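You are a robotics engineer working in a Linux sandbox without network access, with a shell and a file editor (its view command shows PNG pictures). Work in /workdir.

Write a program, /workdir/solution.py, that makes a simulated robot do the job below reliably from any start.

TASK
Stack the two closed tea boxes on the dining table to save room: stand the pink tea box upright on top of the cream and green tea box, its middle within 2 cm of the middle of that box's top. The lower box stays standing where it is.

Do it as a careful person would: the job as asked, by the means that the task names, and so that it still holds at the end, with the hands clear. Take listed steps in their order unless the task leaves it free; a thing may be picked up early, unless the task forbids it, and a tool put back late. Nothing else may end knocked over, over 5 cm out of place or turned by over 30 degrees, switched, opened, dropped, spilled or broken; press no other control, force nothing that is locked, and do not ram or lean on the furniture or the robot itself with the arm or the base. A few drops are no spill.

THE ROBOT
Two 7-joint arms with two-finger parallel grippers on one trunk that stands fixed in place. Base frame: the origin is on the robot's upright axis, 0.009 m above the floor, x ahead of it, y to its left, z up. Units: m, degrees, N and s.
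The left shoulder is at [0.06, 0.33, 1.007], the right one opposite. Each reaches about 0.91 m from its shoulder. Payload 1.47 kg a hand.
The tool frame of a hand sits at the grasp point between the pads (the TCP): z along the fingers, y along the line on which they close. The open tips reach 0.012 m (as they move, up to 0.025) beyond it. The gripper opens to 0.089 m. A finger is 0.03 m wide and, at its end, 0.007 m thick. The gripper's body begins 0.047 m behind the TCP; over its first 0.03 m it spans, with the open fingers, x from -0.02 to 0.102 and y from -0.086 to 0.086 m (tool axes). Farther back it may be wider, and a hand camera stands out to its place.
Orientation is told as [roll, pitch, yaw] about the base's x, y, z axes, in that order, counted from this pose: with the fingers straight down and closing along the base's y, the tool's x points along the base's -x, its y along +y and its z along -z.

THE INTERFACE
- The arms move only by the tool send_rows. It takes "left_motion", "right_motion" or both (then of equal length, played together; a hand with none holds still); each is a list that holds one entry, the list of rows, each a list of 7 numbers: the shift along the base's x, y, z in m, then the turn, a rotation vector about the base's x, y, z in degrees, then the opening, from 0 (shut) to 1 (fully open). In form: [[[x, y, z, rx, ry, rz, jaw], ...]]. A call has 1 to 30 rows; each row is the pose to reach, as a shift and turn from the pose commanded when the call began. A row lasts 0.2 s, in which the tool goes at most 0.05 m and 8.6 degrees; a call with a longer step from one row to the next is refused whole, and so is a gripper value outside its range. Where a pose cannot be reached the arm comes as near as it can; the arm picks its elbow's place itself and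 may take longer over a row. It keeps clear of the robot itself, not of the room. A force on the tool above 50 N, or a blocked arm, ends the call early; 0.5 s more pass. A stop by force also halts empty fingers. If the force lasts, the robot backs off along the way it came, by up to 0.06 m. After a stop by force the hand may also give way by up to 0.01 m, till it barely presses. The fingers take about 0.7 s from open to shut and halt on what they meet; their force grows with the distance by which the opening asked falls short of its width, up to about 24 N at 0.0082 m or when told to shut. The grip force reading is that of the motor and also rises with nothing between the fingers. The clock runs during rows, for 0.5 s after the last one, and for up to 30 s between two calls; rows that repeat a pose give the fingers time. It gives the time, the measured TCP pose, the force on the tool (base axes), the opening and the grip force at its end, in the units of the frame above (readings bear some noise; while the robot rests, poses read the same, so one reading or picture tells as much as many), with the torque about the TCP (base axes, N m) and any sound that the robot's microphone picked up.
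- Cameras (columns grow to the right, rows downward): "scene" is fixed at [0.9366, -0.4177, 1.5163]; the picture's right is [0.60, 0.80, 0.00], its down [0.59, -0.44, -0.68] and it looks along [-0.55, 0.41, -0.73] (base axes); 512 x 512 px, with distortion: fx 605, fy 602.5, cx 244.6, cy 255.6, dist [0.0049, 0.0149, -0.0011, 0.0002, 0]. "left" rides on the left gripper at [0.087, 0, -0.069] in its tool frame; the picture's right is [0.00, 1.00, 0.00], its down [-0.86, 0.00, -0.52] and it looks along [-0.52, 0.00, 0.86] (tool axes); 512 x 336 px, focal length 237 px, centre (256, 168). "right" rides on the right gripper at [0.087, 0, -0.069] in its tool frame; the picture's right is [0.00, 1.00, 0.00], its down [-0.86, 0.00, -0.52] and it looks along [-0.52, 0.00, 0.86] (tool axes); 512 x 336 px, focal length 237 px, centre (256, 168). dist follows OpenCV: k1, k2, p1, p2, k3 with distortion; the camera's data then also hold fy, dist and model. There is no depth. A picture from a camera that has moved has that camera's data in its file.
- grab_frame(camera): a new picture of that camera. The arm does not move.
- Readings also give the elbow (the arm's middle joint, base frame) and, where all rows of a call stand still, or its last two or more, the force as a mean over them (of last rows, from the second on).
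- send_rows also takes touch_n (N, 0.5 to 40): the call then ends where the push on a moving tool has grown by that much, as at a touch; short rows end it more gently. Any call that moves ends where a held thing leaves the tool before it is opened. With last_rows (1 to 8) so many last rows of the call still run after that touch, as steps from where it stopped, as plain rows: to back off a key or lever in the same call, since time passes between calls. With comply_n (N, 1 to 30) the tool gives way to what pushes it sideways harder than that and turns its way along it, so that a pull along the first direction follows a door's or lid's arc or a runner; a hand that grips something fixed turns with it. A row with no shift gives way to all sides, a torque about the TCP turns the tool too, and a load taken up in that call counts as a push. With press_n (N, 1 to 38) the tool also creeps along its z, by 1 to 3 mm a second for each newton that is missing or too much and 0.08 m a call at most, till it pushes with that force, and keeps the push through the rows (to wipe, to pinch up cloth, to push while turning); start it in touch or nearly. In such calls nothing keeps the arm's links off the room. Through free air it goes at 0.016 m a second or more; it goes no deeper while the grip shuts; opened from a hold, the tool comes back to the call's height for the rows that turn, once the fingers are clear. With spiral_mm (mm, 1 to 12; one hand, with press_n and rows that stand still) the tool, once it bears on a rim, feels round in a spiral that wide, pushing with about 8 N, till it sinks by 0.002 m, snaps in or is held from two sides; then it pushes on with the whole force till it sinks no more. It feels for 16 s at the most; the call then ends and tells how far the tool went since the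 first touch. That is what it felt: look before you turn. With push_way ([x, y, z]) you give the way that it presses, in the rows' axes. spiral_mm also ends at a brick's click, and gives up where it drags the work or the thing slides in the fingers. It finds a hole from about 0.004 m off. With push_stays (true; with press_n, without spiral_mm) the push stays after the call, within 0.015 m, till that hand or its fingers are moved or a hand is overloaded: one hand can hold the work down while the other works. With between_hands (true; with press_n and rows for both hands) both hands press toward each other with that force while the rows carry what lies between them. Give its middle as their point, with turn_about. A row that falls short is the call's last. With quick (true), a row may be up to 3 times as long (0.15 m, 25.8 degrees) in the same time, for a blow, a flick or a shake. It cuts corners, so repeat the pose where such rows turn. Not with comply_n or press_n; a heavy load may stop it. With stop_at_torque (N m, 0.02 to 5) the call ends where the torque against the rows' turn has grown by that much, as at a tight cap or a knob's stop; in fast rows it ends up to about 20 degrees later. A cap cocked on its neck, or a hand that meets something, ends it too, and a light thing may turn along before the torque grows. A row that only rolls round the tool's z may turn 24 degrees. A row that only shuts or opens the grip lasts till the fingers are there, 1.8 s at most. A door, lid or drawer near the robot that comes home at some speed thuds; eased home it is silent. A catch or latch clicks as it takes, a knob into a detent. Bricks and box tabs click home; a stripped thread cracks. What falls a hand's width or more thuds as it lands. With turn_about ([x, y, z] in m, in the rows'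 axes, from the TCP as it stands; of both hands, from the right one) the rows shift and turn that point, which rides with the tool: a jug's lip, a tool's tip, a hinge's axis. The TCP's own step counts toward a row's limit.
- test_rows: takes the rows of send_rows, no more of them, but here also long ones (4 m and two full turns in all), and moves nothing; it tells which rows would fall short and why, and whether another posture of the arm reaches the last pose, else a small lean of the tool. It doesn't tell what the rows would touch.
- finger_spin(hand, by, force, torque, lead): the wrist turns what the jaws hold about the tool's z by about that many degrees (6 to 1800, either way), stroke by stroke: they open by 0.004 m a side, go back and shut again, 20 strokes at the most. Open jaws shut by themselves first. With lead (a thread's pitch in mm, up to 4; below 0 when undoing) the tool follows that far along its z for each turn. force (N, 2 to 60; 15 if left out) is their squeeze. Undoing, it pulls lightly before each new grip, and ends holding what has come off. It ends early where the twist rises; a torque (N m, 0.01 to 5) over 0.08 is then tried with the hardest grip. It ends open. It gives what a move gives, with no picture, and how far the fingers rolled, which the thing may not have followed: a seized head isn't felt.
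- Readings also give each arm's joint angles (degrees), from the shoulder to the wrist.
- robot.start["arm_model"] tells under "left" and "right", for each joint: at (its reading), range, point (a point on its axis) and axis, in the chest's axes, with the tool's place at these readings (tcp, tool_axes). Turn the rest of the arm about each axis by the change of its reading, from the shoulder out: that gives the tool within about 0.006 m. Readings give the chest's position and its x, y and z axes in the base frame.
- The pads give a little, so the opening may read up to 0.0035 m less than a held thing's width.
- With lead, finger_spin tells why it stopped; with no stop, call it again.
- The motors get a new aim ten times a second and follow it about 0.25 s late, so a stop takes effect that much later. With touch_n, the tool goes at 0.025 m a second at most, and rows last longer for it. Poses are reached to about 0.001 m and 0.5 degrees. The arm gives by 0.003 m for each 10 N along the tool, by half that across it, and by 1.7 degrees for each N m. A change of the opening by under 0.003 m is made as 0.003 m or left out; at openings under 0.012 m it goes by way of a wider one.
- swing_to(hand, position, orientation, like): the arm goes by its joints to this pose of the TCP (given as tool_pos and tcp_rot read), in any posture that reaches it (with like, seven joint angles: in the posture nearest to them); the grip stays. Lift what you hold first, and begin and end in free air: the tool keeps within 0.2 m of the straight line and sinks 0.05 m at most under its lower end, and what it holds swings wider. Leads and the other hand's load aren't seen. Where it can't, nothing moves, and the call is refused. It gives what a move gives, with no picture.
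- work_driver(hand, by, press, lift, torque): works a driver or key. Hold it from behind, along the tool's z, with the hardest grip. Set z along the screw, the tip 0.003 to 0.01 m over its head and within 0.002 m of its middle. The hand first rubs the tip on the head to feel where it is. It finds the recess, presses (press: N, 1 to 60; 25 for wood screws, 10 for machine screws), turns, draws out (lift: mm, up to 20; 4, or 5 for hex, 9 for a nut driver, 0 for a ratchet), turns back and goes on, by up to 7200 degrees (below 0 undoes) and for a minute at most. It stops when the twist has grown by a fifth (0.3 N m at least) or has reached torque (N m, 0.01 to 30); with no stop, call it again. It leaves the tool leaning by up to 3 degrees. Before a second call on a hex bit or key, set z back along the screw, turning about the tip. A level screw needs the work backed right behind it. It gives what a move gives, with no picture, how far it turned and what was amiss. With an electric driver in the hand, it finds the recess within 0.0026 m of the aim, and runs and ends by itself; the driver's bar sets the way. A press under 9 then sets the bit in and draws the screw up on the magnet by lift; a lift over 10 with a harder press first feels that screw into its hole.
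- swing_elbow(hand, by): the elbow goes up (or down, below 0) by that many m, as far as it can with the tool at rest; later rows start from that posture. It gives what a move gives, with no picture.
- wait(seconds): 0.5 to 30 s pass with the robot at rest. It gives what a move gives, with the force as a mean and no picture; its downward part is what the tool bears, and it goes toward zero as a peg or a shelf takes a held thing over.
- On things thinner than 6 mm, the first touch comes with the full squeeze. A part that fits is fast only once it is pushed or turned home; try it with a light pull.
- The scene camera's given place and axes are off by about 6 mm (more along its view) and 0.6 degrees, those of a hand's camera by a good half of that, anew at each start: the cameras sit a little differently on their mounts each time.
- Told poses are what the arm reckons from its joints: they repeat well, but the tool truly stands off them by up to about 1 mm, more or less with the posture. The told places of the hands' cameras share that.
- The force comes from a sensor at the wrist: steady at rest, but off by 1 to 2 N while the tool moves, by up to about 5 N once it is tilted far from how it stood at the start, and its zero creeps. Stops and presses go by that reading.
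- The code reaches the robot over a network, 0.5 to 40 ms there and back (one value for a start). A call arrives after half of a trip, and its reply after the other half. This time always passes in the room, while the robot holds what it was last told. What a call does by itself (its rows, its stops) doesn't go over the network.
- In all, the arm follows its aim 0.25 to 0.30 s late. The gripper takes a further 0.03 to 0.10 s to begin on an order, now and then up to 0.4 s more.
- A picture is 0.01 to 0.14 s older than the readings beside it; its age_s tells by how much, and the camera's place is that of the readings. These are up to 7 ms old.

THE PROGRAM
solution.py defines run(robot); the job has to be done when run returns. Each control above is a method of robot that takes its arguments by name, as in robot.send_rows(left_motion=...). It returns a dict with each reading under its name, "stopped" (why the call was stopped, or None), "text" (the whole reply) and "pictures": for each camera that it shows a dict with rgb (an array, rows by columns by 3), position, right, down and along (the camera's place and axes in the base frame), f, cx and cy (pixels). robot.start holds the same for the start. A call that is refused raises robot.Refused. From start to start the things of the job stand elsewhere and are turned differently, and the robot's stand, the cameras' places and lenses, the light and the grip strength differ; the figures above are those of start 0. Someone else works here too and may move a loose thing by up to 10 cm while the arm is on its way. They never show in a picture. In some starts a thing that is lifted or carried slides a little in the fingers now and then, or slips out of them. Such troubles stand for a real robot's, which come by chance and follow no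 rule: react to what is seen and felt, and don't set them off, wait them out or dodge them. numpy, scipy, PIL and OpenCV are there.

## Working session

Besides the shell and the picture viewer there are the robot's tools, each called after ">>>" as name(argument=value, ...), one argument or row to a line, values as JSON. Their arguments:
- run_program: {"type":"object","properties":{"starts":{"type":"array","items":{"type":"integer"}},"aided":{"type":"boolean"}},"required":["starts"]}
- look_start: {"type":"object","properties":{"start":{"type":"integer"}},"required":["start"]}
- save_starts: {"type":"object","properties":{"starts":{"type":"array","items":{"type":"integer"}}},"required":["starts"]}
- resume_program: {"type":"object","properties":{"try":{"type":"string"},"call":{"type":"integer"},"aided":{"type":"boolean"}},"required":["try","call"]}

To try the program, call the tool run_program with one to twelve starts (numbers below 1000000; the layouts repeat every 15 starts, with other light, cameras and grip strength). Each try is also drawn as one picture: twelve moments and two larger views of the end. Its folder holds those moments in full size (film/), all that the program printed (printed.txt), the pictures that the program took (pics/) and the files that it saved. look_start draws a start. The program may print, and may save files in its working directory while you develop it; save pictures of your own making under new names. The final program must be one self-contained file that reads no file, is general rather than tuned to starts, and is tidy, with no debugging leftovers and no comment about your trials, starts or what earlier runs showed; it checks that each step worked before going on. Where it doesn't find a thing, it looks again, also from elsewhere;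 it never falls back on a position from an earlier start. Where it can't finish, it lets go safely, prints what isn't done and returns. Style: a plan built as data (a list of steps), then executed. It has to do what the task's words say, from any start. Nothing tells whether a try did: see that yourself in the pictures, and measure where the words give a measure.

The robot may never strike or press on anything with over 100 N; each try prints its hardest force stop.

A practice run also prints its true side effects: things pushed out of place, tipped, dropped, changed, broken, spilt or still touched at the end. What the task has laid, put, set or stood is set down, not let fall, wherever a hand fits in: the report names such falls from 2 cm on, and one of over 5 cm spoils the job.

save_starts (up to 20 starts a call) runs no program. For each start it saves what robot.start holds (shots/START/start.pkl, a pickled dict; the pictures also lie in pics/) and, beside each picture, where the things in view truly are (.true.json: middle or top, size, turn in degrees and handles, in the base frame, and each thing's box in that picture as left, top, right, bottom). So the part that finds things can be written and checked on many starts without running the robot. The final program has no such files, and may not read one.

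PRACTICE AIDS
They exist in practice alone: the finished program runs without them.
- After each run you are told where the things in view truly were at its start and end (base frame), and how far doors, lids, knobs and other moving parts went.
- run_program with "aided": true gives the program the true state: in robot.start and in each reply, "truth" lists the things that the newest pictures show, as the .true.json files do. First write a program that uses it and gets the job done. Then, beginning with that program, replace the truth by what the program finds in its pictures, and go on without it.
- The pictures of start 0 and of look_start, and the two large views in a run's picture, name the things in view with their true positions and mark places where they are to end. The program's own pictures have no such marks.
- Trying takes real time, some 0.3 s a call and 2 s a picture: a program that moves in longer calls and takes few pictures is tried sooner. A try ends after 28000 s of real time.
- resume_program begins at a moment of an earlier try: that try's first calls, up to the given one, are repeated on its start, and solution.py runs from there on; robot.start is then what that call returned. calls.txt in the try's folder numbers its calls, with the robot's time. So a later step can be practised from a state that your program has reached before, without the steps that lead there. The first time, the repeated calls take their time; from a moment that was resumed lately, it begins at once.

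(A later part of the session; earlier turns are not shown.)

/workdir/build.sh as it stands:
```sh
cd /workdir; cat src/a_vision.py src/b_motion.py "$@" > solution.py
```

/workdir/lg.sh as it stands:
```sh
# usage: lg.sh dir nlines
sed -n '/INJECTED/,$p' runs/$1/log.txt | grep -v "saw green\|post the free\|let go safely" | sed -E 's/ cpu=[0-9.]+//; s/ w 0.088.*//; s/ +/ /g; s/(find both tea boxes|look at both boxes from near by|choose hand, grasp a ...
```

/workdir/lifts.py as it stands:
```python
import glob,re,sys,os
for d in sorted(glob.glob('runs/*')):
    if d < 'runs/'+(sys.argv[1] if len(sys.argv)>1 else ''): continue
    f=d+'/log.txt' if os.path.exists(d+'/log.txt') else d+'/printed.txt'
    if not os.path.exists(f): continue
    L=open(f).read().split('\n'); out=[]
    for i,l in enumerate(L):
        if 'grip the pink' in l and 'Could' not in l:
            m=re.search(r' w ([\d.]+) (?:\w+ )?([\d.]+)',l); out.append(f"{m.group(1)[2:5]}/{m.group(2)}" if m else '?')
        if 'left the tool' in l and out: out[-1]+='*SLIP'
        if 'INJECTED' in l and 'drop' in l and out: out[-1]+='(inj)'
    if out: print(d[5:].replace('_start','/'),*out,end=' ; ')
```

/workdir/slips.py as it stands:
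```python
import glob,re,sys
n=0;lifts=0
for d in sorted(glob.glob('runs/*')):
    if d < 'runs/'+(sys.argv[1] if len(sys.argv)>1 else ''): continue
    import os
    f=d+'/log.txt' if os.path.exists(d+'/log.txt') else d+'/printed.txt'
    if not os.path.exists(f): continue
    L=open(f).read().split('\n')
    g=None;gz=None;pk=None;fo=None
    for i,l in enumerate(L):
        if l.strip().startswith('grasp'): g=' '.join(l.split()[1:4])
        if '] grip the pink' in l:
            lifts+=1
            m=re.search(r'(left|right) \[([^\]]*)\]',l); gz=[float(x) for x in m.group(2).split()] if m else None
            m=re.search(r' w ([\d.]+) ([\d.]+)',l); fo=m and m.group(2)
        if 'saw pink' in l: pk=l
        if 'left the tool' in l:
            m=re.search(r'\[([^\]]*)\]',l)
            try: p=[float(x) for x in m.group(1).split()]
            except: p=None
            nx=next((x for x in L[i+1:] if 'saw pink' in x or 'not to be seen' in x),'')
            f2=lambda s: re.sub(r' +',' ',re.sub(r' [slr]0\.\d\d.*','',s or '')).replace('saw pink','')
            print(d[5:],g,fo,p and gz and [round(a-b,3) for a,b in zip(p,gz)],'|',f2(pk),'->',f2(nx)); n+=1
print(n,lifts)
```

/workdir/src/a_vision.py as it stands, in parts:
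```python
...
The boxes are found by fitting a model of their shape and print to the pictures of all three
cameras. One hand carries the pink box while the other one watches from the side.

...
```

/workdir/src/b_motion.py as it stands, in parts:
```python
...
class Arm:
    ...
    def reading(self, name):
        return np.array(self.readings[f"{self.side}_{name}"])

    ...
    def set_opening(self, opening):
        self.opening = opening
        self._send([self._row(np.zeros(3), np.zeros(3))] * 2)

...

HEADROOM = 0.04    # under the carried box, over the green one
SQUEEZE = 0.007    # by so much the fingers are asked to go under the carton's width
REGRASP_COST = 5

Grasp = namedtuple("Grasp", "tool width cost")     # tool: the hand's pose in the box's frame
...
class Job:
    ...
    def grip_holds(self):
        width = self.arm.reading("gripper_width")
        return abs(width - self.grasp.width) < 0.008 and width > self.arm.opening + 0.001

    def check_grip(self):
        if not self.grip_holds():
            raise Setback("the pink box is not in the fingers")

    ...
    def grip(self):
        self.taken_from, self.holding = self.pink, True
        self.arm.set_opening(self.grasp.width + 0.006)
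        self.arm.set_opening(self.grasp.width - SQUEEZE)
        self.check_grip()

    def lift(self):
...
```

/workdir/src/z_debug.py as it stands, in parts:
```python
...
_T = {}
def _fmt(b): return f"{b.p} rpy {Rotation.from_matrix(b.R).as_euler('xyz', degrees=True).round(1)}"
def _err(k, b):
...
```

```bash
cd /workdir && for d in 022_start50 022_start35 020_start110 022_start48; do echo $d; grep -E "grasp 0|grip the|left the tool|held|\] lift|\] carry|heard" runs/$d/log.txt | sed -E 's/ cpu=[0-9.]+//; s/ +/ /g; s/ the pink box//' | cut -c1-170; done; grep -n "send_rows" runs/022_start50/calls.txt | cut -c1-200 | head -8
```

```text
022_start50
 grasp 0.07 lean 20 goal [ 0.6388 -0.0153 0.9079] rpy [ 0. 0. 161.] True pinch z 0.036
[20.4] grip ok=True right [0.7076 0.0569 0.8331] rpy [-179.8 -19.9 67.5] w 0.067 8.6 [-0.3, -0.2, 2.8]
 ! 22.2 [0.7067 0.0561 0.9577] [0.1 0. 1.5] ['stopped in row 7 (right hand): the held thing left the tool']
[22.2] lift ok=False right [0.7067 0.0561 0.9577] rpy [180. -20.2 67.5] w 0.0637 0.1 [0.1, 0.0, 1.5]
 grasp 0.07 lean 20 goal [ 0.6342 -0.0128 0.9074] rpy [ 0. 0. 160.6] True pinch z 0.036
[33.4] grip ok=True right [0.7073 0.0571 0.8334] rpy [180. -19.6 67. ] w 0.067 9.1 [0.2, 0.3, 1.8]
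 ! 35.5 [0.7056 0.0562 0.9614] [0. 0.1 0.2] ['stopped in row 7 (right hand): the held thing left the tool']
[35.5] lift ok=False right [0.7056 0.0562 0.9614] rpy [179.9 -19.7 67. ] w 0.0623 0.1 [0.0, 0.1, 0.2]
 grasp 0.07 lean 20 goal [ 0.6341 -0.0129 0.9077] rpy [ 0. 0. 160.6] True pinch z 0.036
[48.5] grip ok=True right [0.7078 0.057 0.8334] rpy [179.6 -19.9 67.1] w 0.067 9.4 [0.2, 0.6, 1.5]
 ! 50.5 [0.7077 0.057 0.9762] [-0.1 0.4 0.3] ['stopped in row 8 (right hand): the held thing left the tool']
[50.5] lift ok=False right [0.7077 0.057 0.9762] rpy [179.9 -20.1 66.9] w 0.0634 0.2 [-0.1, 0.4, 0.3]
 grasp 0.07 lean 20 goal [ 0.6341 -0.0128 0.9077] rpy [ 0. 0. 160.6] True pinch z 0.036
[61.7] grip ok=True right [0.7069 0.0576 0.8356] rpy [179.9 -19.6 67. ] w 0.067 9.6 [0.4, 0.1, 1.9]
 held True [0.7071 0.0597 0.9442] rpy [ -0.6 0.1 157.2] s0.74 l0.67 r0.70 slid [ 0.6 0.1 -3.7] 0.9 
[64.0] lift ok=True right [0.7055 0.0568 0.9843] rpy [-179.7 -19.8 66.8] w 0.067 8.8 [-0.1, 0.1, -0.3]
 held True [ 0.6336 -0.0134 0.9444] rpy [ 0.3 0.4 160.5] s0.73 l0.76 r0.65 slid [-0.1 0.4 -3.6] 0.2 
[66.4] carry over its goal ok=True right [ 0.6323 -0.0162 0.9881] rpy [-179.9 -19. 70.1] w 0.067 9.5 [-0.1, 0.3, -0.5]
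 held True [ 0.6344 -0.0132 0.9074] rpy [ -0.1 0.6 160. ] s0.76 l0.75 r0.63 slid [-0.5 -0.9 0.3] 0.8 
022_start35
 grasp 0.07 lean 20 goal [ 0.6373 -0.0114 0.8991] rpy [ 0. 0. 161.1] True pinch z 0.036
[19.5] grip ok=True right [0.708 0.0578 0.8304] rpy [179.7 -19.9 67.4] w 0.0672 10.1 [-0.1, -0.7, 1.5]
 held True [0.7093 0.059 0.9407] rpy [ -0.3 1. 157.5] s0.71 l0.69 r0.62 slid [-0.4 -1. -1. ] 0.9 
[21.8] lift ok=True right [0.7084 0.0573 0.9782] rpy [179.8 -19.9 67.4] w 0.0667 9.7 [-0.3, -0.7, -1.5]
 held True [ 0.6349 -0.0142 0.944 ] rpy [ -0.1 -0.3 161.7] s0.74 l0.73 r0.62 slid [ 0.4 -0.1 0.7] 0.4 
[24.0] carry over its goal ok=True right [ 0.6345 -0.0161 0.9807] rpy [-178.8 -19.8 70.8] w 0.0667 10.1 [-0.1, -1.0, -0.8]
 held True [ 0.6357 -0.0133 0.9038] rpy [ 0.2 0.5 161.2] s0.75 l0.72 r0.57 slid [-0.1 -0.4 0.3] 0.5 
020_start110
 grasp 0.07 lean 20 goal [ 0.6402 -0.0138 0.8991] rpy [ 0. 0. 161.1] True pinch z 0.036
[20.5] grip ok=True right [0.7068 0.0579 0.8285] rpy [179.9 -20. 67.9] w 0.0664 12.8 [0.5, 0.7, 2.5]
 held True [0.7068 0.0616 0.9391] rpy [ 0. -0.4 157.6] s0.66 l0.69 r0.64 slid [-0.7 0.1 -2.4] 0.5 
[22.7] lift ok=True right [0.7064 0.0587 0.978 ] rpy [180. -19.9 67.9] w 0.0664 12.0 [0.2, 0.5, -0.5]
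 held True [ 0.6332 -0.0128 0.9428] rpy [ 0.8 0. 160.8] s0.67 l0.73 r0.57 slid [-0.5 1. 1.4] 0.7 
[25.2] carry over its goal ok=True right [ 0.6332 -0.0166 0.9802] rpy [179.5 -19.8 71.3] w 0.0664 12.2 [0.2, 0.5, 0.0]
 held True [ 0.6345 -0.014 0.8981] rpy [ 0.8 -0.4 161.4] s0.64 l0.69 r0.60 slid [ 0.6 -1.4 -2.4] 1.1 
022_start48
 grasp 0.055 lean 40 goal [0.8072 0.1496 0.9038] rpy [ 0. 0. -52.1] True pinch z 0.035
[22.4] grip ok=True left [0.6604 0.1035 0.8326] rpy [179.8 -40.1 -10.1] w 0.0524 11.6 [-0.2, 0.4, 1.7]
 ! 24.5 [0.6601 0.1043 0.9829] [ 0.3 -0.1 -0.1] ['heard: thud', 'stopped in row 8 (left hand): the held thing left the tool']
[24.5] lift ok=False left [0.6601 0.1043 0.9829] rpy [179.9 -40.1 -10.3] w 0.0476 0.1 [0.3, -0.1, -0.1]
 grasp 0.055 lean 40 goal [0.8068 0.153 0.908 ] rpy [ 0. 0. -52.4] True pinch z 0.035
[35.9] grip ok=True left [0.6619 0.1033 0.8329] rpy [179.9 -40. -9.8] w 0.0524 10.5 [0.3, 0.0, 1.5]
 held True [0.6674 0.1036 0.9472] rpy [ 0.2 0.1 -9.5] s0.74 l0.67 r0.62 slid [ 0.1 0.8 -0.9] 0.3 
[38.0] lift ok=True left [0.6617 0.1038 0.983 ] rpy [180. -39.9 -9.8] w 0.0524 10.4 [0.3, 0.5, -0.7]
 held True [0.8072 0.1511 0.9491] rpy [ 1. 0.2 -52.5] s0.70 l0.74 r0.75 slid [ 0.2 -0.4 0.5] 1.0 
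[40.7] carry over its goal ok=True left [0.8029 0.1557 0.9844] rpy [179.8 -40.1 -52.5] w 0.0524 10.9 [0.1, -0.1, -0.6]
 held True [0.8067 0.154 0.9069] rpy [ -0.1 0.3 -52.4] s0.73 l0.71 r0.74 slid [-0.2 0.2 -0.8] 0.4 
10:10 14.2 s send_rows
11:11 17.3 s send_rows
15:15 18.9 s send_rows
16:16 20.4 s send_rows
17:17 22.2 s send_rows
18:18 23.3 s send_rows
27:27 27.4 s send_rows
28:28 30.5 s send_rows
```

```bash
cd /workdir && ls runs/022_start35/pics | grep png | tr '\n' ' '; cat mont.py | head -20
```

```text
000_left.png 000_right.png 000_scene.png 001_scene.png 002_left.png 003_right.png 008_scene.png 009_left.png 010_right.png 014_scene.png 015_left.png 016_right.png 021_scene.png 022_left.png 023_right.png 026_scene.png 027_left.png 028_right.png 032_scene.png 033_left.png 034_right.png 040_scene.png 041_left.png 042_right.png import pickle,numpy as np,cv2,sys
from PIL import Image
def mont(ims,n):
    h,w=ims[0].shape[:2]
    while len(ims)%n: ims.append(np.zeros_like(ims[0]))
    return np.vstack([np.hstack(ims[i:i+n]) for i in range(0,len(ims),n)])
if __name__=='__main__':
  for c in ['scene','left','right']:
    ims=[]
    for s in range(16):
        d=pickle.load(open(f'shots/{s}/start.pkl','rb'))
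        im=np.ascontiguousarray(d['pictures'][c]['rgb']).copy()
        cv2.putText(im,str(s),(5,25),0,0.9,(255,255,0),2)
        ims.append(im)
    Image.fromarray(mont(ims,4)).save(f'm_{c}.png')
```

```bash
cd /workdir && printf '\nSQUEEZE = 0.011\n' > src/x_firm.py && sh build.sh src/z_debug.py src/x_firm.py
```

```text
(no output)
```

>>> run_program(
  starts=[5,20,35,50,65,80,95,125,140,155],
)

```text
start 5: the program ran to its end; ended at 37 s after 37 calls; force stops 0; side effects: none; picture: runs/023_start5/film.png
truly, at the start (base frame, m): lotus tea box middle [0.708, 0.06, 0.805], turned 157.0 degrees; jasmine tea box middle [0.634, -0.014, 0.805], turned -139.0 degrees
truly, at the end (base frame, m): lotus tea box middle [0.636, -0.013, 0.915], turned 161.0 degrees; jasmine tea box middle [0.635, -0.014, 0.805], turned -139.0 degrees; chilli salt jar lid middle [0.913, -0.016, 0.833], turned -136.0 degrees; tissue packet middle [0.805, -0.191, 0.77], turned -46.0 degrees; chilli salt jar middle [0.913, -0.016, 0.794], turned -136.0 degrees
Done: the pink box stands on the green one, 1 mm from the middle of its top.

start 20: the program ran to its end; ended at 36 s after 37 calls; force stops 0; side effects: none; picture: runs/023_start20/film.png
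truly, at the start (base frame, m): lotus tea box middle [0.708, 0.06, 0.801], turned 157.0 degrees; jasmine tea box middle [0.634, -0.014, 0.801], turned -139.0 degrees
truly, at the end (base frame, m): lotus tea box middle [0.634, -0.012, 0.911], turned 161.0 degrees; jasmine tea box middle [0.635, -0.014, 0.801], turned -139.0 degrees; chilli salt jar lid middle [0.913, -0.016, 0.83], turned -136.0 degrees; tissue packet middle [0.805, -0.191, 0.766], turned -46.0 degrees; chilli salt jar middle [0.913, -0.016, 0.79], turned -136.0 degrees
Done: the pink box stands on the green one, 2 mm from the middle of its top.

start 35: the program ran to its end; ended at 36 s after 37 calls; force stops 0; side effects: none; picture: runs/023_start35/film.png
truly, at the start (base frame, m): lotus tea box middle [0.708, 0.06, 0.794], turned 157.0 degrees; jasmine tea box middle [0.634, -0.014, 0.794], turned -139.0 degrees
truly, at the end (base frame, m): lotus tea box middle [0.635, -0.013, 0.904], turned 161.0 degrees; jasmine tea box middle [0.634, -0.014, 0.794], turned -139.0 degrees; chilli salt jar lid middle [0.913, -0.016, 0.823], turned -136.0 degrees; tissue packet middle [0.805, -0.191, 0.759], turned -46.0 degrees; chilli salt jar middle [0.913, -0.016, 0.783], turned -136.0 degrees
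Done: the pink box stands on the green one, 2 mm from the middle of its top.

start 50: the program ran to its end; ended at 38 s after 37 calls; force stops 0; side effects: none; picture: runs/023_start50/film.png
truly, at the start (base frame, m): lotus tea box middle [0.708, 0.06, 0.803], turned 157.0 degrees; jasmine tea box middle [0.634, -0.014, 0.803], turned -139.0 degrees
truly, at the end (base frame, m): lotus tea box middle [0.634, -0.012, 0.913], turned 161.0 degrees; jasmine tea box middle [0.634, -0.014, 0.803], turned -139.0 degrees; chilli salt jar lid middle [0.913, -0.016, 0.831], turned -136.0 degrees; tissue packet middle [0.805, -0.191, 0.768], turned -46.0 degrees; chilli salt jar middle [0.913, -0.016, 0.792], turned -136.0 degrees
Done: the pink box stands on the green one, 1 mm from the middle of its top.

start 65: the program ran to its end; ended at 37 s after 37 calls; force stops 0; side effects: none; picture: runs/023_start65/film.png
truly, at the start (base frame, m): lotus tea box middle [0.708, 0.06, 0.798], turned 157.0 degrees; jasmine tea box middle [0.634, -0.014, 0.798], turned -139.0 degrees
truly, at the end (base frame, m): lotus tea box middle [0.636, -0.011, 0.908], turned -139.0 degrees; jasmine tea box middle [0.635, -0.014, 0.798], turned -139.0 degrees; chilli salt jar lid middle [0.913, -0.016, 0.826], turned -136.0 degrees; tissue packet middle [0.805, -0.191, 0.763], turned -46.0 degrees; chilli salt jar middle [0.913, -0.016, 0.787], turned -136.0 degrees
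Done: the pink box stands on the green one, 3 mm from the middle of its top.

start 80: the program ran to its end; ended at 37 s after 37 calls; force stops 0; side effects: none; picture: runs/023_start80/film.png
truly, at the start (base frame, m): lotus tea box middle [0.708, 0.06, 0.802], turned 157.0 degrees; jasmine tea box middle [0.634, -0.014, 0.802], turned -139.0 degrees
truly, at the end (base frame, m): lotus tea box middle [0.634, -0.014, 0.912], turned 161.0 degrees; jasmine tea box middle [0.635, -0.014, 0.802], turned -139.0 degrees; chilli salt jar lid middle [0.913, -0.016, 0.831], turned -136.0 degrees; tissue packet middle [0.805, -0.191, 0.767], turned -46.0 degrees; chilli salt jar middle [0.913, -0.016, 0.791], turned -136.0 degrees
Done: the pink box stands on the green one, 0 mm from the middle of its top.

start 95: the program ran to its end; ended at 36 s after 37 calls; force stops 0; side effects: none; picture: runs/023_start95/film.png
truly, at the start (base frame, m): lotus tea box middle [0.708, 0.06, 0.799], turned 157.0 degrees; jasmine tea box middle [0.634, -0.014, 0.799], turned -139.0 degrees
truly, at the end (base frame, m): lotus tea box middle [0.636, -0.013, 0.909], turned 161.0 degrees; jasmine tea box middle [0.635, -0.014, 0.799], turned -139.0 degrees; chilli salt jar lid middle [0.913, -0.016, 0.827], turned -136.0 degrees; tissue packet middle [0.805, -0.191, 0.764], turned -46.0 degrees; chilli salt jar middle [0.913, -0.016, 0.788], turned -136.0 degrees
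Done: the pink box stands on the green one, 2 mm from the middle of its top.

start 125: the program ran to its end; ended at 37 s after 37 calls; force stops 0; side effects: none; picture: runs/023_start125/film.png
truly, at the start (base frame, m): lotus tea box middle [0.708, 0.06, 0.804], turned 157.0 degrees; jasmine tea box middle [0.634, -0.014, 0.804], turned -139.0 degrees
truly, at the end (base frame, m): lotus tea box middle [0.633, -0.009, 0.914], turned 161.0 degrees; jasmine tea box middle [0.634, -0.014, 0.804], turned -139.0 degrees; chilli salt jar lid middle [0.913, -0.016, 0.832], turned -136.0 degrees; tissue packet middle [0.805, -0.191, 0.769], turned -46.0 degrees; chilli salt jar middle [0.913, -0.016, 0.793], turned -136.0 degrees
Done: the pink box stands on the green one, 4 mm from the middle of its top.

start 140: the program ran to its end; ended at 37 s after 37 calls; force stops 0; side effects: none; picture: runs/023_start140/film.png
truly, at the start (base frame, m): lotus tea box middle [0.708, 0.06, 0.799], turned 157.0 degrees; jasmine tea box middle [0.634, -0.014, 0.799], turned -139.0 degrees
truly, at the end (base frame, m): lotus tea box middle [0.634, -0.013, 0.909], turned 160.0 degrees; jasmine tea box middle [0.635, -0.014, 0.799], turned -139.0 degrees; chilli salt jar lid middle [0.913, -0.016, 0.827], turned -136.0 degrees; tissue packet middle [0.805, -0.191, 0.764], turned -46.0 degrees; chilli salt jar middle [0.913, -0.016, 0.788], turned -136.0 degrees
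Done: the pink box stands on the green one, 3 mm from the middle of its top.

start 155: the program ran to its end; ended at 38 s after 37 calls; force stops 0; side effects: none; picture: runs/023_start155/film.png
truly, at the start (base frame, m): lotus tea box middle [0.708, 0.06, 0.8], turned 157.0 degrees; jasmine tea box middle [0.634, -0.014, 0.8], turned -139.0 degrees
truly, at the end (base frame, m): lotus tea box middle [0.634, -0.013, 0.91], turned 162.0 degrees; jasmine tea box middle [0.634, -0.013, 0.8], turned -139.0 degrees; chilli salt jar lid middle [0.913, -0.016, 0.829], turned -136.0 degrees; tissue packet middle [0.805, -0.191, 0.765], turned -46.0 degrees; chilli salt jar middle [0.913, -0.016, 0.789], turned -136.0 degrees
Done: the pink box stands on the green one, 2 mm from the middle of its top.
```

```bash
cd /workdir && python lifts.py 020
```

```text
020/100 051/15.8 ; 020/101 052/10.7 ; 020/102 052/11.0 ; 020/103 052/13.4 ; 020/104 052/13.1 ; 020/105 051/15.1 ; 020/106 051/12.2 ; 020/107 052/14.4 ; 020/108 051/14.6 ; 020/109 051/11.9 ; 020/110 066/12.8 ; 020/111 052/13.4 ; 021/10095 052/9.7 ; 021/1207 052/11.9 ; 021/21196 052/10.5 ; 021/2318 052/11.6 ; 021/32297 051/14.9 ; 021/3429 052/10.3 ; 021/43398 052/10.8 ; 021/4540 052/10.9 ; 021/5651 052/11.5 ; 021/6762 052/12.5 ; 021/7873 052/12.6 ; 021/8984 052/14.4 ; 022/35 067/10.1 ; 022/41 052/15.1 ; 022/42 052/14.5 ; 022/43 052/10.1 ; 022/44 052/13.2 ; 022/45 052/12.5 ; 022/46 051/13.1 ; 022/47 052/10.4 ; 022/48 052/11.6*SLIP 052/10.5 ; 022/49 052/12.6 ; 022/50 067/8.6*SLIP 067/9.1*SLIP 067/9.4*SLIP 067/9.6 ; 022/51 052/8.9 ; 023/125 064/14.3 ; 023/140 065/16.2 ; 023/155 065/16.2 ; 023/20 066/17.1 ; 023/35 066/17.6 ; 023/5 065/21.0 ; 023/50 065/15.7 ; 023/65 065/16.9 ; 023/80 065/21.1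 ; 023/95 065/22.8 ; 
```

```bash
cd /workdir && for d in runs/007_* runs/008_*; do f=$d/log.txt; [ -f $f ] || f=$d/printed.txt; echo -n "$d $(grep -h '^SQUEEZE' $d/solution.py | cut -c1-16): "; grep -E "grip the|left the tool" $f | sed -E "s/.*'w', ([0-9.]+), ([0-9.]+).*/\1\/\2/; s/.*! ([0-9.]+ \[[^]]*\]).*left the tool.*/SLIP \1/" | tr '\n' ' '; echo; done; grep -E "held|grip the" runs/023_start125/log.txt | cut -c1-170
```

```text
runs/007_start0 SQUEEZE = 0.005 : 0.0532/7.1 
runs/007_start1 SQUEEZE = 0.005 : 0.0528/6.7 
runs/007_start2 SQUEEZE = 0.005 : 0.0531/7.8 SLIP 22.3 [ 0.7067 -0.185   0.9779] 0.0531/7.9 
runs/007_start3 SQUEEZE = 0.005 : 0.0528/6.6 
runs/007_start4 SQUEEZE = 0.005 : 0.0528/9.6 
runs/007_start5 SQUEEZE = 0.005 : 0.0676/7.0 
runs/008_start1 SQUEEZE = 0.016 : 0.0499/24.0 0.0491/24.0 
runs/008_start2 SQUEEZE = 0.016 : 0.0515/20.8 
runs/008_start5 SQUEEZE = 0.016 : 0.0657/21.5 SLIP 19.8 [0.7074 0.0559 0.9771] 0.0657/21.9 
[20.6] grip the pink box ok=True cpu=0.0 right [0.7061 0.0557 0.8406] rpy [-180.   -20.    67.4] w 0.0643 14.3 [-0.5, -0.5, 2.9]
     held True [0.7081 0.0553 0.9505] rpy [ -0.5  -0.4 -22.4] s0.69 l0.68 r0.55 slid [ 2.4 -2.7 -2. ] 0.6 
     held True [ 0.6333 -0.0142  0.9547] rpy [ -0.8   0.2 -20.2] s0.71 l0.74 r0.57 slid [-0.1  0.2  0.9] 0.8 
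     held True [ 0.6331 -0.014   0.9133] rpy [ -0.2  -0.1 -19.5] s0.67 l0.70 r0.56 slid [-0.9  0.1  0.2] 0.5 
```

```bash
cd /workdir && python - <<'EOF'
def edit(path, pairs):
    s=open(path).read()
    for a,b in pairs:
        assert s.count(a)==1,(s.count(a),a)
        s=s.replace(a,b)
    open(path,'w').write(s)
edit('src/b_motion.py',[
('''HEADROOM = 0.04    # under the carried box, over the green one
SQUEEZE = 0.007    # by so much the fingers are asked to go under the carton's width
''','''HEADROOM = 0.04              # under the carried box, over the green one
SQUEEZES = (0.008, 0.0112)   # how far the fingers are asked to go under the carton's width
FIRM_GRIP = 14               # N; the carton is squeezed no further once the grip has this force
'''),
('''        return abs(width - self.grasp.width) < 0.008 and width > self.arm.opening + 0.001
''','''        return self.arm.opening + 0.002 < width < self.grasp.width + 0.008
'''),
('''        self.arm.set_opening(self.grasp.width - SQUEEZE)
        self.check_grip()
''','''        for squeeze in SQUEEZES:
            self.arm.set_opening(self.grasp.width - squeeze)
            self.check_grip()
            if self.arm.reading("gripper_force") >= FIRM_GRIP:
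                break
'''),
])
EOF
grep -n "SQUEEZE\b" src/*.py; sh build.sh src/z_debug.py
```

```text
src/x_firm.py:2:SQUEEZE = 0.011
```

>>> run_program(
  starts=[2,11,14,17,33,36,37,48,50,125,54,58],
)

```text
start 2: the program ran to its end; ended at 108 s after 82 calls; force stops 0; side effects: none; picture: runs/024_start2/film.png
truly, at the start (base frame, m): lotus tea box middle [0.714, -0.185, 0.802], turned -16.0 degrees; jasmine tea box middle [0.832, 0.023, 0.802], turned 143.0 degrees
truly, at the end (base frame, m): lotus tea box middle [0.832, 0.025, 0.912], turned 8.0 degrees; jasmine tea box middle [0.832, 0.023, 0.802], turned 143.0 degrees; chilli salt jar lid middle [0.918, -0.168, 0.831], turned -141.0 degrees; chilli salt jar middle [0.918, -0.168, 0.791], turned -141.0 degrees; wiping cloth middle [1.0, 0.098, 0.75], its own corners [[0.991, 0.241, 0.75], [0.86, 0.094, 0.75], [1.008, -0.039, 0.75], [1.139, 0.109, 0.75]], 100% lying open
solution.py:610: UserWarning: Gimbal lock detected. Setting third angle to zero since it is not possible to uniquely determine all angles.
  self._update(kind, hits(found))
solution.py:1344: UserWarning: Gimbal lock detected. Setting third angle to zero since it is not possible to uniquely determine all angles.
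  step.action(job)
Could not carry the pink box over its goal: the pink box is not in the fingers.
Could not choose hand, grasp and goal: no grasp within reach leads to the stack.
Done: the pink box stands on the green one, 1 mm from the middle of its top.

start 11: the program ran to its end; ended at 87 s after 77 calls; force stops 0; side effects: none; picture: runs/024_start11/film.png
truly, at the start (base frame, m): lotus tea box middle [0.661, -0.262, 0.8], turned -73.0 degrees; jasmine tea box middle [0.749, -0.027, 0.8], turned -55.0 degrees
truly, at the end (base frame, m): lotus tea box middle [0.75, -0.023, 0.91], turned -26.0 degrees; jasmine tea box middle [0.749, -0.026, 0.8], turned -55.0 degrees
solution.py:610: UserWarning: Gimbal lock detected. Setting third angle to zero since it is not possible to uniquely determine all angles.
  self._update(kind, hits(found))
Could not carry the pink box over its goal: the pink box is not in the fingers.
Could not reach round the pink box: the pink box is not between the fingers.
Done: the pink box stands on the green one, 2 mm from the middle of its top.

start 14: the program ran to its end; ended at 108 s after 99 calls; force stops 0; side effects: none; picture: runs/024_start14/film.png
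truly, at the start (base frame, m): lotus tea box middle [0.749, 0.19, 0.798], turned 34.0 degrees; jasmine tea box middle [0.66, -0.089, 0.798], turned 109.0 degrees
truly, at the end (base frame, m): lotus tea box middle [0.659, -0.088, 0.908], turned -70.0 degrees; jasmine tea box middle [0.66, -0.089, 0.798], turned 109.0 degrees; chilli salt jar lid middle [0.894, 0.034, 0.826], turned -129.0 degrees; tissue packet middle [0.806, -0.153, 0.763], turned -39.0 degrees; chilli salt jar middle [0.894, 0.034, 0.787], turned -129.0 degrees; celadon tea cup middle [0.949, -0.089, 0.765], turned -129.0 degrees
solution.py:610: UserWarning: Gimbal lock detected. Setting third angle to zero since it is not possible to uniquely determine all angles.
  self._update(kind, hits(found))
solution.py:1344: UserWarning: Gimbal lock detected. Setting third angle to zero since it is not possible to uniquely determine all angles.
  step.action(job)
Could not carry the pink box over its goal: the pink box is not in the fingers.
Done: the pink box stands on the green one, 1 mm from the middle of its top.

start 17: the program ran to its end; ended at 38 s after 37 calls; force stops 0; side effects: none; picture: runs/024_start17/film.png
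truly, at the start (base frame, m): lotus tea box middle [0.714, -0.185, 0.785], turned -16.0 degrees; jasmine tea box middle [0.832, 0.023, 0.785], turned 143.0 degrees
truly, at the end (base frame, m): lotus tea box middle [0.833, 0.026, 0.895], turned -36.0 degrees; jasmine tea box middle [0.832, 0.023, 0.785], turned 143.0 degrees; chilli salt jar lid middle [0.918, -0.167, 0.814], turned -142.0 degrees; chilli salt jar middle [0.918, -0.167, 0.774], turned -142.0 degrees; wiping cloth middle [1.0, 0.098, 0.733], its own corners [[0.991, 0.241, 0.733], [0.86, 0.094, 0.733], [1.008, -0.039, 0.733], [1.139, 0.109, 0.733]], 100% lying open
Done: the pink box stands on the green one, 3 mm from the middle of its top.

start 33: the program ran to its end; ended at 40 s after 37 calls; force stops 0; side effects: none; picture: runs/024_start33/film.png
truly, at the start (base frame, m): lotus tea box middle [0.666, 0.102, 0.802], turned 170.0 degrees; jasmine tea box middle [0.806, 0.152, 0.802], turned -52.0 degrees
truly, at the end (base frame, m): lotus tea box middle [0.808, 0.153, 0.912], turned 128.0 degrees; jasmine tea box middle [0.806, 0.152, 0.802], turned -52.0 degrees; chilli salt jar lid middle [0.917, 0.042, 0.831], turned -132.0 degrees; chilli salt jar middle [0.917, 0.042, 0.791], turned -132.0 degrees; wiping cloth middle [0.954, 0.317, 0.75], its own corners [[0.92, 0.456, 0.75], [0.816, 0.289, 0.75], [0.984, 0.184, 0.75], [1.088, 0.351, 0.75]], 100% lying open; celadon tea cup middle [1.012, -0.031, 0.77], turned -132.0 degrees; celadon tea cup middle [0.965, -0.083, 0.77], turned -132.0 degrees; tissue packet middle [0.819, -0.14, 0.767], turned -42.0 degrees
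Done: the pink box stands on the green one, 2 mm from the middle of its top.

start 36: the program ran to its end; ended at 37 s after 37 calls; force stops 0; side effects: none; picture: runs/024_start36/film.png
truly, at the start (base frame, m): lotus tea box middle [0.572, -0.068, 0.788], turned -107.0 degrees; jasmine tea box middle [0.722, -0.133, 0.788], turned -41.0 degrees
truly, at the end (base frame, m): lotus tea box middle [0.723, -0.132, 0.898], turned -116.0 degrees; jasmine tea box middle [0.722, -0.133, 0.788], turned -41.0 degrees; chilli salt jar lid middle [0.95, -0.084, 0.816], turned -137.0 degrees; tissue packet middle [0.837, -0.257, 0.753], turned -47.0 degrees; chilli salt jar middle [0.95, -0.084, 0.777], turned -137.0 degrees; celadon tea cup middle [0.987, -0.213, 0.755], turned -137.0 degrees; toothpick box middle [0.877, -0.438, 0.768], turned -117.0 degrees; celadon tea cup middle [1.039, -0.166, 0.755], turned -137.0 degrees
Done: the pink box stands on the green one, 1 mm from the middle of its top.

start 37: the program ran to its end; ended at 67 s after 61 calls; force stops 0; side effects: none; picture: runs/024_start37/film.png
truly, at the start (base frame, m): lotus tea box middle [0.564, 0.417, 0.785], turned -108.0 degrees; jasmine tea box middle [0.501, 0.716, 0.785], turned 174.0 degrees; chilli salt jar lid middle [0.599, 0.687, 0.814], turned -85.0 degrees; chilli salt jar middle [0.599, 0.687, 0.774], turned -85.0 degrees
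truly, at the end (base frame, m): lotus tea box middle [0.505, 0.71, 0.895], turned 174.0 degrees; jasmine tea box middle [0.501, 0.716, 0.785], turned 174.0 degrees; chilli salt jar lid middle [0.599, 0.687, 0.814], turned -85.0 degrees; chilli salt jar middle [0.599, 0.687, 0.774], turned -85.0 degrees; celadon tea cup middle [0.718, 0.707, 0.753], turned -85.0 degrees; celadon tea cup middle [0.724, 0.637, 0.753], turned -85.0 degrees; tissue packet middle [0.67, 0.492, 0.75], turned 1.0 degrees; wiping cloth middle [0.422, 0.901, 0.733], its own corners [[0.297, 0.971, 0.733], [0.349, 0.782, 0.733], [0.541, 0.833, 0.733], [0.489, 1.023, 0.733]], 100% lying open; celadon tea cup middle [0.787, 0.713, 0.753], turned -85.0 degrees; celadon tea cup middle [0.793, 0.643, 0.753], turned -85.0 degrees; banana middle [0.666, 0.929, 0.748]
Could not carry the pink box over its goal: the pink box is not in the fingers.
Done: the pink box stands on the green one, 4 mm from the middle of its top.

start 48: the program ran to its end; ended at 39 s after 37 calls; force stops 0; side effects: none; picture: runs/024_start48/film.png
truly, at the start (base frame, m): lotus tea box middle [0.666, 0.102, 0.799], turned 170.0 degrees; jasmine tea box middle [0.806, 0.152, 0.799], turned -52.0 degrees
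truly, at the end (base frame, m): lotus tea box middle [0.805, 0.15, 0.909], turned 128.0 degrees; jasmine tea box middle [0.806, 0.152, 0.799], turned -52.0 degrees; chilli salt jar lid middle [0.917, 0.042, 0.828], turned -132.0 degrees; chilli salt jar middle [0.917, 0.042, 0.788], turned -132.0 degrees; wiping cloth middle [0.954, 0.317, 0.747], its own corners [[0.92, 0.457, 0.747], [0.816, 0.289, 0.747], [0.984, 0.184, 0.747], [1.088, 0.351, 0.747]], 100% lying open; celadon tea cup middle [1.012, -0.031, 0.767], turned -132.0 degrees; celadon tea cup middle [0.965, -0.083, 0.767], turned -132.0 degrees; tissue packet middle [0.819, -0.14, 0.764], turned -42.0 degrees
Done: the pink box stands on the green one, 2 mm from the middle of its top.

start 50: the program ran to its end; ended at 38 s after 38 calls; force stops 0; side effects: none; picture: runs/024_start50/film.png
truly, at the start (base frame, m): lotus tea box middle [0.708, 0.06, 0.803], turned 157.0 degrees; jasmine tea box middle [0.634, -0.014, 0.803], turned -139.0 degrees
truly, at the end (base frame, m): lotus tea box middle [0.634, -0.012, 0.913], turned 160.0 degrees; jasmine tea box middle [0.634, -0.014, 0.803], turned -139.0 degrees; chilli salt jar lid middle [0.913, -0.016, 0.831], turned -136.0 degrees; tissue packet middle [0.805, -0.191, 0.768], turned -46.0 degrees; chilli salt jar middle [0.913, -0.016, 0.792], turned -136.0 degrees
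Done: the pink box stands on the green one, 2 mm from the middle of its top.

start 125: the program ran to its end; ended at 39 s after 38 calls; force stops 0; side effects: none; picture: runs/024_start125/film.png
truly, at the start (base frame, m): lotus tea box middle [0.708, 0.06, 0.804], turned 157.0 degrees; jasmine tea box middle [0.634, -0.014, 0.804], turned -139.0 degrees
truly, at the end (base frame, m): lotus tea box middle [0.632, -0.011, 0.914], turned 160.0 degrees; jasmine tea box middle [0.634, -0.014, 0.804], turned -140.0 degrees; chilli salt jar lid middle [0.913, -0.016, 0.832], turned -136.0 degrees; tissue packet middle [0.805, -0.191, 0.769], turned -46.0 degrees; chilli salt jar middle [0.913, -0.016, 0.793], turned -136.0 degrees
Done: the pink box stands on the green one, 3 mm from the middle of its top.

start 54: the program ran to its end; ended at 39 s after 38 calls; force stops 0; side effects: none; picture: runs/024_start54/film.png
truly, at the start (base frame, m): lotus tea box middle [0.827, -0.041, 0.788], turned 7.0 degrees; jasmine tea box middle [0.766, -0.151, 0.788], turned -24.0 degrees
truly, at the end (base frame, m): lotus tea box middle [0.767, -0.148, 0.898], turned -21.0 degrees; jasmine tea box middle [0.766, -0.151, 0.788], turned -24.0 degrees; chilli salt jar lid middle [0.953, -0.058, 0.816], turned -136.0 degrees; tissue packet middle [0.843, -0.233, 0.753], turned -46.0 degrees; chilli salt jar middle [0.953, -0.058, 0.777], turned -136.0 degrees; celadon tea cup middle [0.992, -0.186, 0.755], turned -136.0 degrees; toothpick box middle [0.897, -0.402, 0.768], turned -116.0 degrees; celadon tea cup middle [1.043, -0.138, 0.755], turned -136.0 degrees; celadon tea cup middle [1.041, -0.237, 0.755], turned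 -136.0 degrees
Done: the pink box stands on the green one, 3 mm from the middle of its top.

start 58: the program ran to its end; ended at 39 s after 38 calls; force stops 0; side effects: none; picture: runs/024_start58/film.png
truly, at the start (base frame, m): lotus tea box middle [0.621, 0.141, 0.798], turned 44.0 degrees; jasmine tea box middle [0.691, 0.223, 0.798], turned 147.0 degrees
truly, at the end (base frame, m): lotus tea box middle [0.69, 0.224, 0.908], turned -33.0 degrees; jasmine tea box middle [0.692, 0.223, 0.798], turned 147.0 degrees; chilli salt jar lid middle [0.938, 0.108, 0.826], turned -129.0 degrees; chilli salt jar middle [0.938, 0.108, 0.787], turned -129.0 degrees; wiping cloth middle [0.96, 0.385, 0.746], its own corners [[0.919, 0.522, 0.746], [0.824, 0.35, 0.746], [0.998, 0.253, 0.746], [1.093, 0.426, 0.746]], 100% lying open
Done: the pink box stands on the green one, 1 mm from the middle of its top.
```

```bash
cd /workdir && python lifts.py 024; echo; python slips.py 024
```

```text
024/11 051/16.1*SLIP 050/15.7 ; 024/125 064/19.3 ; 024/14 051/15.9*SLIP 052/15.8 051/15.9 ; 024/17 051/15.0 ; 024/2 051/19.5*SLIP 051/19.7 ; 024/33 051/15.8 ; 024/36 051/15.4 ; 024/37 051/15.3*SLIP 064/16.9 ; 024/48 052/14.0 ; 024/50 065/16.0 ; 024/54 051/19.0 ; 024/58 051/16.4 ; 
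024_start11 0.055 lean 40 16.1 [0.029, 0.077, 0.149] |   [ 0.6622 -0.2611 0.8017] rpy [ 0. 0. 106.9] ->   [ 0.7049 -0.2946 0.78 ] rpy [117.6 -90. 0. ]
024_start14 0.055 lean 30 15.9 [-0.039, -0.121, 0.146] |   [0.7499 0.1901 0.7992] rpy [ 0. 0. 34.9] ->   [0.8171 0.0984 0.7786] rpy [ 0.2 90. 0. ]
024_start2 0.055 lean 60 19.5 [0.095, 0.171, 0.148] |   [ 0.7151 -0.187 0.7989] rpy [ 0. 0. 163.4] ->   [ 0.8595 -0.1114 0.7789] rpy [145.5 -90. 0. ]
024_start37 0.055 lean 20 15.3 [-0.021, 0.101, 0.15] |   [0.5661 0.4184 0.7815] rpy [ 0. 0. 71.4] ->   [0.5425 0.5802 0.7538] rpy [ 90. -0. 154.]
4 17
```

```bash
cd /workdir && sed -i "s/Rotation.from_matrix(b.R).as_euler('xyz', degrees=True)/roll_pitch_yaw(b.R)/" src/z_debug.py && printf '\nSQUEEZES = (0.006,)\n' > src/x_firm.py && sh build.sh src/z_debug.py src/x_firm.py; sed -n '/left the tool/,$p' runs/024_start11/log.txt | grep -v "saw green\|post the free\|let go safely" | sed -E 's/ cpu=[0-9.]+//; s/ w 0.088.*//; s/ +/ /g; s/(find both tea boxes|look at both boxes from near by|choose hand, grasp and goal) (ok=[A-Za-z]*).*/\1 \2/' | cut -c1-150 | head -24; echo; grep -E "held|saw|grasp 0" runs/024_start37/log.txt | tail -14 | sed -E 's/ +/ /g' | cut -c1-150
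```

```text
 ! 28.5 [ 0.6891 -0.178 0.9858] [0.3 0.1 0.2] ['heard: thud', 'stopped in row 4 (right hand): the held thing left the tool']
[28.5] carry the pink box over its goal ok=False right [ 0.6891 -0.178 0.9858] rpy [-180. -40.1 -52.3] w 0.0433 0.1 [0.3, 0.1, 0.2]
Could not carry the pink box over its goal: the pink box is not in the fingers.
 saw pink [ 0.7049 -0.2946 0.78 ] rpy [117.6 -90. 0. ] r0.85 l0.53 s0.81 
[31.4] find both tea boxes ok=True
[31.4] choose hand, grasp and goal ok=True
 grasp 0.055 lean 90 goal [ 0.7516 -0.0266 0.9102] rpy [ 0. 0. 154.5] True pinch z 0.028
[39.3] hover over the pink box ok=True right [ 0.7182 -0.3196 0.9503] rpy [-179.7 -0.1 -62.6]
 saw pink [ 0.7054 -0.2944 0.7809] rpy [117.7 -90. 0. ] s0.82 l0.51 r0.88 
[39.3] look at both boxes from near by ok=True
 saw pink [ 0.7043 -0.2947 0.7824] rpy [127.4 -90. 0. ] s0.67 r0.65 
[45.9] reach round the pink box ok=False right [ 0.7183 -0.319 0.7897] rpy [179.7 -0. -62.3]
Could not reach round the pink box: the pink box is not between the fingers.
 saw pink [ 0.7049 -0.2948 0.782 ] rpy [117.9 -90. 0. ] s0.82 l0.51 r0.85 
[52.4] find both tea boxes ok=True
[52.4] choose hand, grasp and goal ok=True
 grasp 0.055 lean -80 goal [ 0.7508 -0.027 0.9112] rpy [ 0. 0. 154.8] True pinch z 0.03
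[58.2] hover over the pink box ok=True right [ 0.7215 -0.3252 0.9525] rpy [-179.9 -9.9 117.9]
 saw pink [ 0.7048 -0.2939 0.782 ] rpy [117.8 -90. 0. ] s0.82 l0.52 r0.92 
[58.2] look at both boxes from near by ok=True
 saw pink [ 0.7045 -0.2939 0.782 ] rpy [117.8 -90. 0. ] s0.70 l0.51 r0.65 
[64.6] reach round the pink box ok=True right [ 0.7184 -0.3206 0.7904] rpy [-179.7 -9.9 117.9]
[68.8] grip the pink box ok=True right [ 0.7187 -0.3203 0.7915] rpy [-179.8 -9.8 117.9] w 0.0508 15.7 [0.6, 0.1, 2.2]
 held True [ 0.7013 -0.2958 0.9462] rpy [ 1.8 -84.7 116.2] s0.66 l0.38 r0.41 slid [-3.3 -1.1 -4.1] 5.2 

 saw green [0.5029 0.7169 0.7812] rpy [ 0. 0. -6.3] s0.61 l0.72 r0.73 
 saw pink [0.5425 0.5802 0.7538] rpy [ 90. -0. 154.] r0.73 l0.96 s0.87 
 grasp 0.07 lean 90 goal [0.5029 0.7169 0.8912] rpy [ 0. 0. 173.7] True pinch z 0.028
 saw green [0.503 0.716 0.7824] rpy [ 0. 0. -6.5] s0.76 l0.79 r0.72 
 saw pink [0.5421 0.5795 0.7552] rpy [ 90. -0. 154.] s0.87 l0.81 r0.73 
 saw pink [0.5421 0.5796 0.7552] rpy [ 90. -0. 154.] s0.77 l0.59 r0.67 
 held True [0.5424 0.5794 0.9313] rpy [ 91. 0.3 154. ] s0.68 l0.69 r0.40 slid [ 0.6 -0.3 -0.2] 1.0 
 saw green [0.503 0.716 0.7831] rpy [ 0. 0. -6.6] s0.74 l0.78 r0.71 
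 held True [0.5024 0.7206 0.9319] rpy [ -2.7 -0.3 173.6] s0.34 l0.71 r-0.00 slid [-0.7 4.6 -2. ] 2.7 
 saw green [0.503 0.716 0.7831] rpy [ 0. 0. -6.6] s0.74 r0.67 
 held True [0.505 0.7221 0.8896] rpy [ -3.1 -0.7 174.1] s0.26 l0.72 r-0.00 slid [ 2. 5.8 -2.6] 3.2 
 saw green [0.5031 0.716 0.7831] rpy [ 0. 0. -6.8] s0.74 r0.66 
 saw green [0.5031 0.7161 0.7831] rpy [ 0. 0. -6.9] s0.76 r0.72 
 saw pink [0.5066 0.7139 0.8926] rpy [ -0. -0. 174.] s0.81 l0.93 r0.75 
```

>>> run_program(
  starts=[2,11,14,37],
)

```text
start 2: the program ran to its end; ended at 100 s after 79 calls; force stops 0; side effects: none; picture: runs/025_start2/film.png
truly, at the start (base frame, m): lotus tea box middle [0.714, -0.185, 0.802], turned -16.0 degrees; jasmine tea box middle [0.832, 0.023, 0.802], turned 143.0 degrees
truly, at the end (base frame, m): lotus tea box middle [0.833, 0.025, 0.912], turned -8.0 degrees; jasmine tea box middle [0.832, 0.023, 0.802], turned 143.0 degrees; chilli salt jar lid middle [0.918, -0.167, 0.831], turned -142.0 degrees; chilli salt jar middle [0.918, -0.167, 0.791], turned -142.0 degrees; wiping cloth middle [1.0, 0.098, 0.75], its own corners [[0.991, 0.241, 0.75], [0.86, 0.094, 0.75], [1.008, -0.039, 0.75], [1.139, 0.109, 0.75]], 100% lying open
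Could not carry the pink box over its goal: the pink box is not in the fingers.
Could not choose hand, grasp and goal: no grasp within reach leads to the stack.
Done: the pink box stands on the green one, 1 mm from the middle of its top.

start 11: the program ran to its end; ended at 40 s after 37 calls; force stops 0; side effects: none; picture: runs/025_start11/film.png
truly, at the start (base frame, m): lotus tea box middle [0.661, -0.262, 0.8], turned -73.0 degrees; jasmine tea box middle [0.749, -0.027, 0.8], turned -55.0 degrees
truly, at the end (base frame, m): lotus tea box middle [0.752, -0.026, 0.91], turned -11.0 degrees; jasmine tea box middle [0.749, -0.027, 0.8], turned -55.0 degrees; chilli salt jar lid middle [0.936, -0.175, 0.829], turned -142.0 degrees; chilli salt jar middle [0.936, -0.175, 0.789], turned -142.0 degrees; tissue packet middle [0.809, -0.338, 0.765], turned -52.0 degrees; wiping cloth middle [1.019, 0.09, 0.748], its own corners [[1.009, 0.233, 0.748], [0.878, 0.086, 0.748], [1.026, -0.047, 0.748], [1.157, 0.101, 0.748]], 100% lying open
Done: the pink box stands on the green one, 1 mm from the middle of its top.

start 14: the program ran to its end; ended at 38 s after 37 calls; force stops 0; side effects: none; picture: runs/025_start14/film.png
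truly, at the start (base frame, m): lotus tea box middle [0.749, 0.19, 0.798], turned 34.0 degrees; jasmine tea box middle [0.66, -0.089, 0.798], turned 109.0 degrees
truly, at the end (base frame, m): lotus tea box middle [0.659, -0.088, 0.908], turned -71.0 degrees; jasmine tea box middle [0.66, -0.089, 0.798], turned 110.0 degrees; tissue packet middle [0.806, -0.153, 0.763], turned -39.0 degrees; chilli salt jar lid middle [0.894, 0.034, 0.826], turned -129.0 degrees; chilli salt jar middle [0.894, 0.034, 0.787], turned -129.0 degrees; celadon tea cup middle [0.949, -0.089, 0.765], turned -129.0 degrees
Done: the pink box stands on the green one, 1 mm from the middle of its top.

start 37: the program ran to its end; ended at 38 s after 37 calls; force stops 0; side effects: none; picture: runs/025_start37/film.png
truly, at the start (base frame, m): lotus tea box middle [0.564, 0.417, 0.785], turned -108.0 degrees; jasmine tea box middle [0.501, 0.716, 0.785], turned 174.0 degrees; chilli salt jar lid middle [0.599, 0.687, 0.814], turned -85.0 degrees; chilli salt jar middle [0.599, 0.687, 0.774], turned -85.0 degrees
truly, at the end (base frame, m): lotus tea box middle [0.502, 0.72, 0.895], turned 173.0 degrees; jasmine tea box middle [0.501, 0.716, 0.785], turned 174.0 degrees; chilli salt jar lid middle [0.599, 0.687, 0.814], turned -85.0 degrees; chilli salt jar middle [0.599, 0.687, 0.774], turned -85.0 degrees; wiping cloth middle [0.422, 0.901, 0.733], its own corners [[0.297, 0.971, 0.733], [0.349, 0.782, 0.733], [0.541, 0.833, 0.733], [0.489, 1.023, 0.733]], 100% lying open; celadon tea cup middle [0.718, 0.707, 0.753], turned -85.0 degrees; celadon tea cup middle [0.724, 0.637, 0.753], turned -85.0 degrees; banana middle [0.666, 0.929, 0.748]; tissue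 packet middle [0.666, 0.492, 0.75], turned 5.0 degrees; celadon tea cup middle [0.787, 0.713, 0.753], turned -85.0 degrees; celadon tea cup middle [0.793, 0.643, 0.753], turned -85.0 degrees
Done: the pink box stands on the green one, 1 mm from the middle of its top.
```

```bash
cd /workdir && python lifts.py 025; echo; python slips.py 025
```

```text
025/11 052/8.4 ; 025/14 052/10.8 ; 025/2 052/9.5*SLIP 052/9.2 ; 025/37 052/9.9 ; 
025_start2 0.055 lean 60 9.5 [0.105, 0.187, 0.149] |   [ 0.7148 -0.187 0.7995] rpy [ -0. -0. 163.6] ->   [ 0.8878 -0.0905 0.7794] rpy [ 77.2 -90. 82.9]
1 5
```

```bash
cd /workdir && sed -i 's/^SQUEEZES = (0.008, 0.0112)/SQUEEZES = (0.007, 0.0102)/; s/^FIRM_GRIP = 14 /FIRM_GRIP = 11 /; s/self.arm.opening + 0.002 < width/self.arm.opening + 0.0015 < width/' src/b_motion.py && sh build.sh && python -c "import ast;ast.parse(open('solution.py').read())" && grep -nE "open\(|pickle|truth|debug|INJECT|print\(|SQUEEZE|FIRM|\bstart [0-9]|trial" solution.py; awk 'length>100' solution.py | wc -l; wc -l solution.py; md5sum solution.py
```

```text
572:        trials = []
580:                trials.append((support(agreed) + (0 if anchor else 0.15), anchor, fusion, agreed))
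581:        _, moved, self.fusion, agreed = max(trials, key=lambda trial: trial[0])
803:SQUEEZES = (0.007, 0.0102)   # how far the fingers are asked to go under the carton's width
804:FIRM_GRIP = 11               # N; the carton is squeezed no further once the grip has this force
1213:        for squeeze in SQUEEZES:
1216:            if self.arm.reading("gripper_force") >= FIRM_GRIP:
1346:            print(f"Could not {step.name}: {trouble}.")
1358:            print(f"Done: the pink box stands on the green one, "
1364:    print("Not done: the pink tea box does not stand on the middle of the cream and green one.")
0
1364 solution.py
f93ee284217c3d6af407e85e1848ad48  solution.py
```

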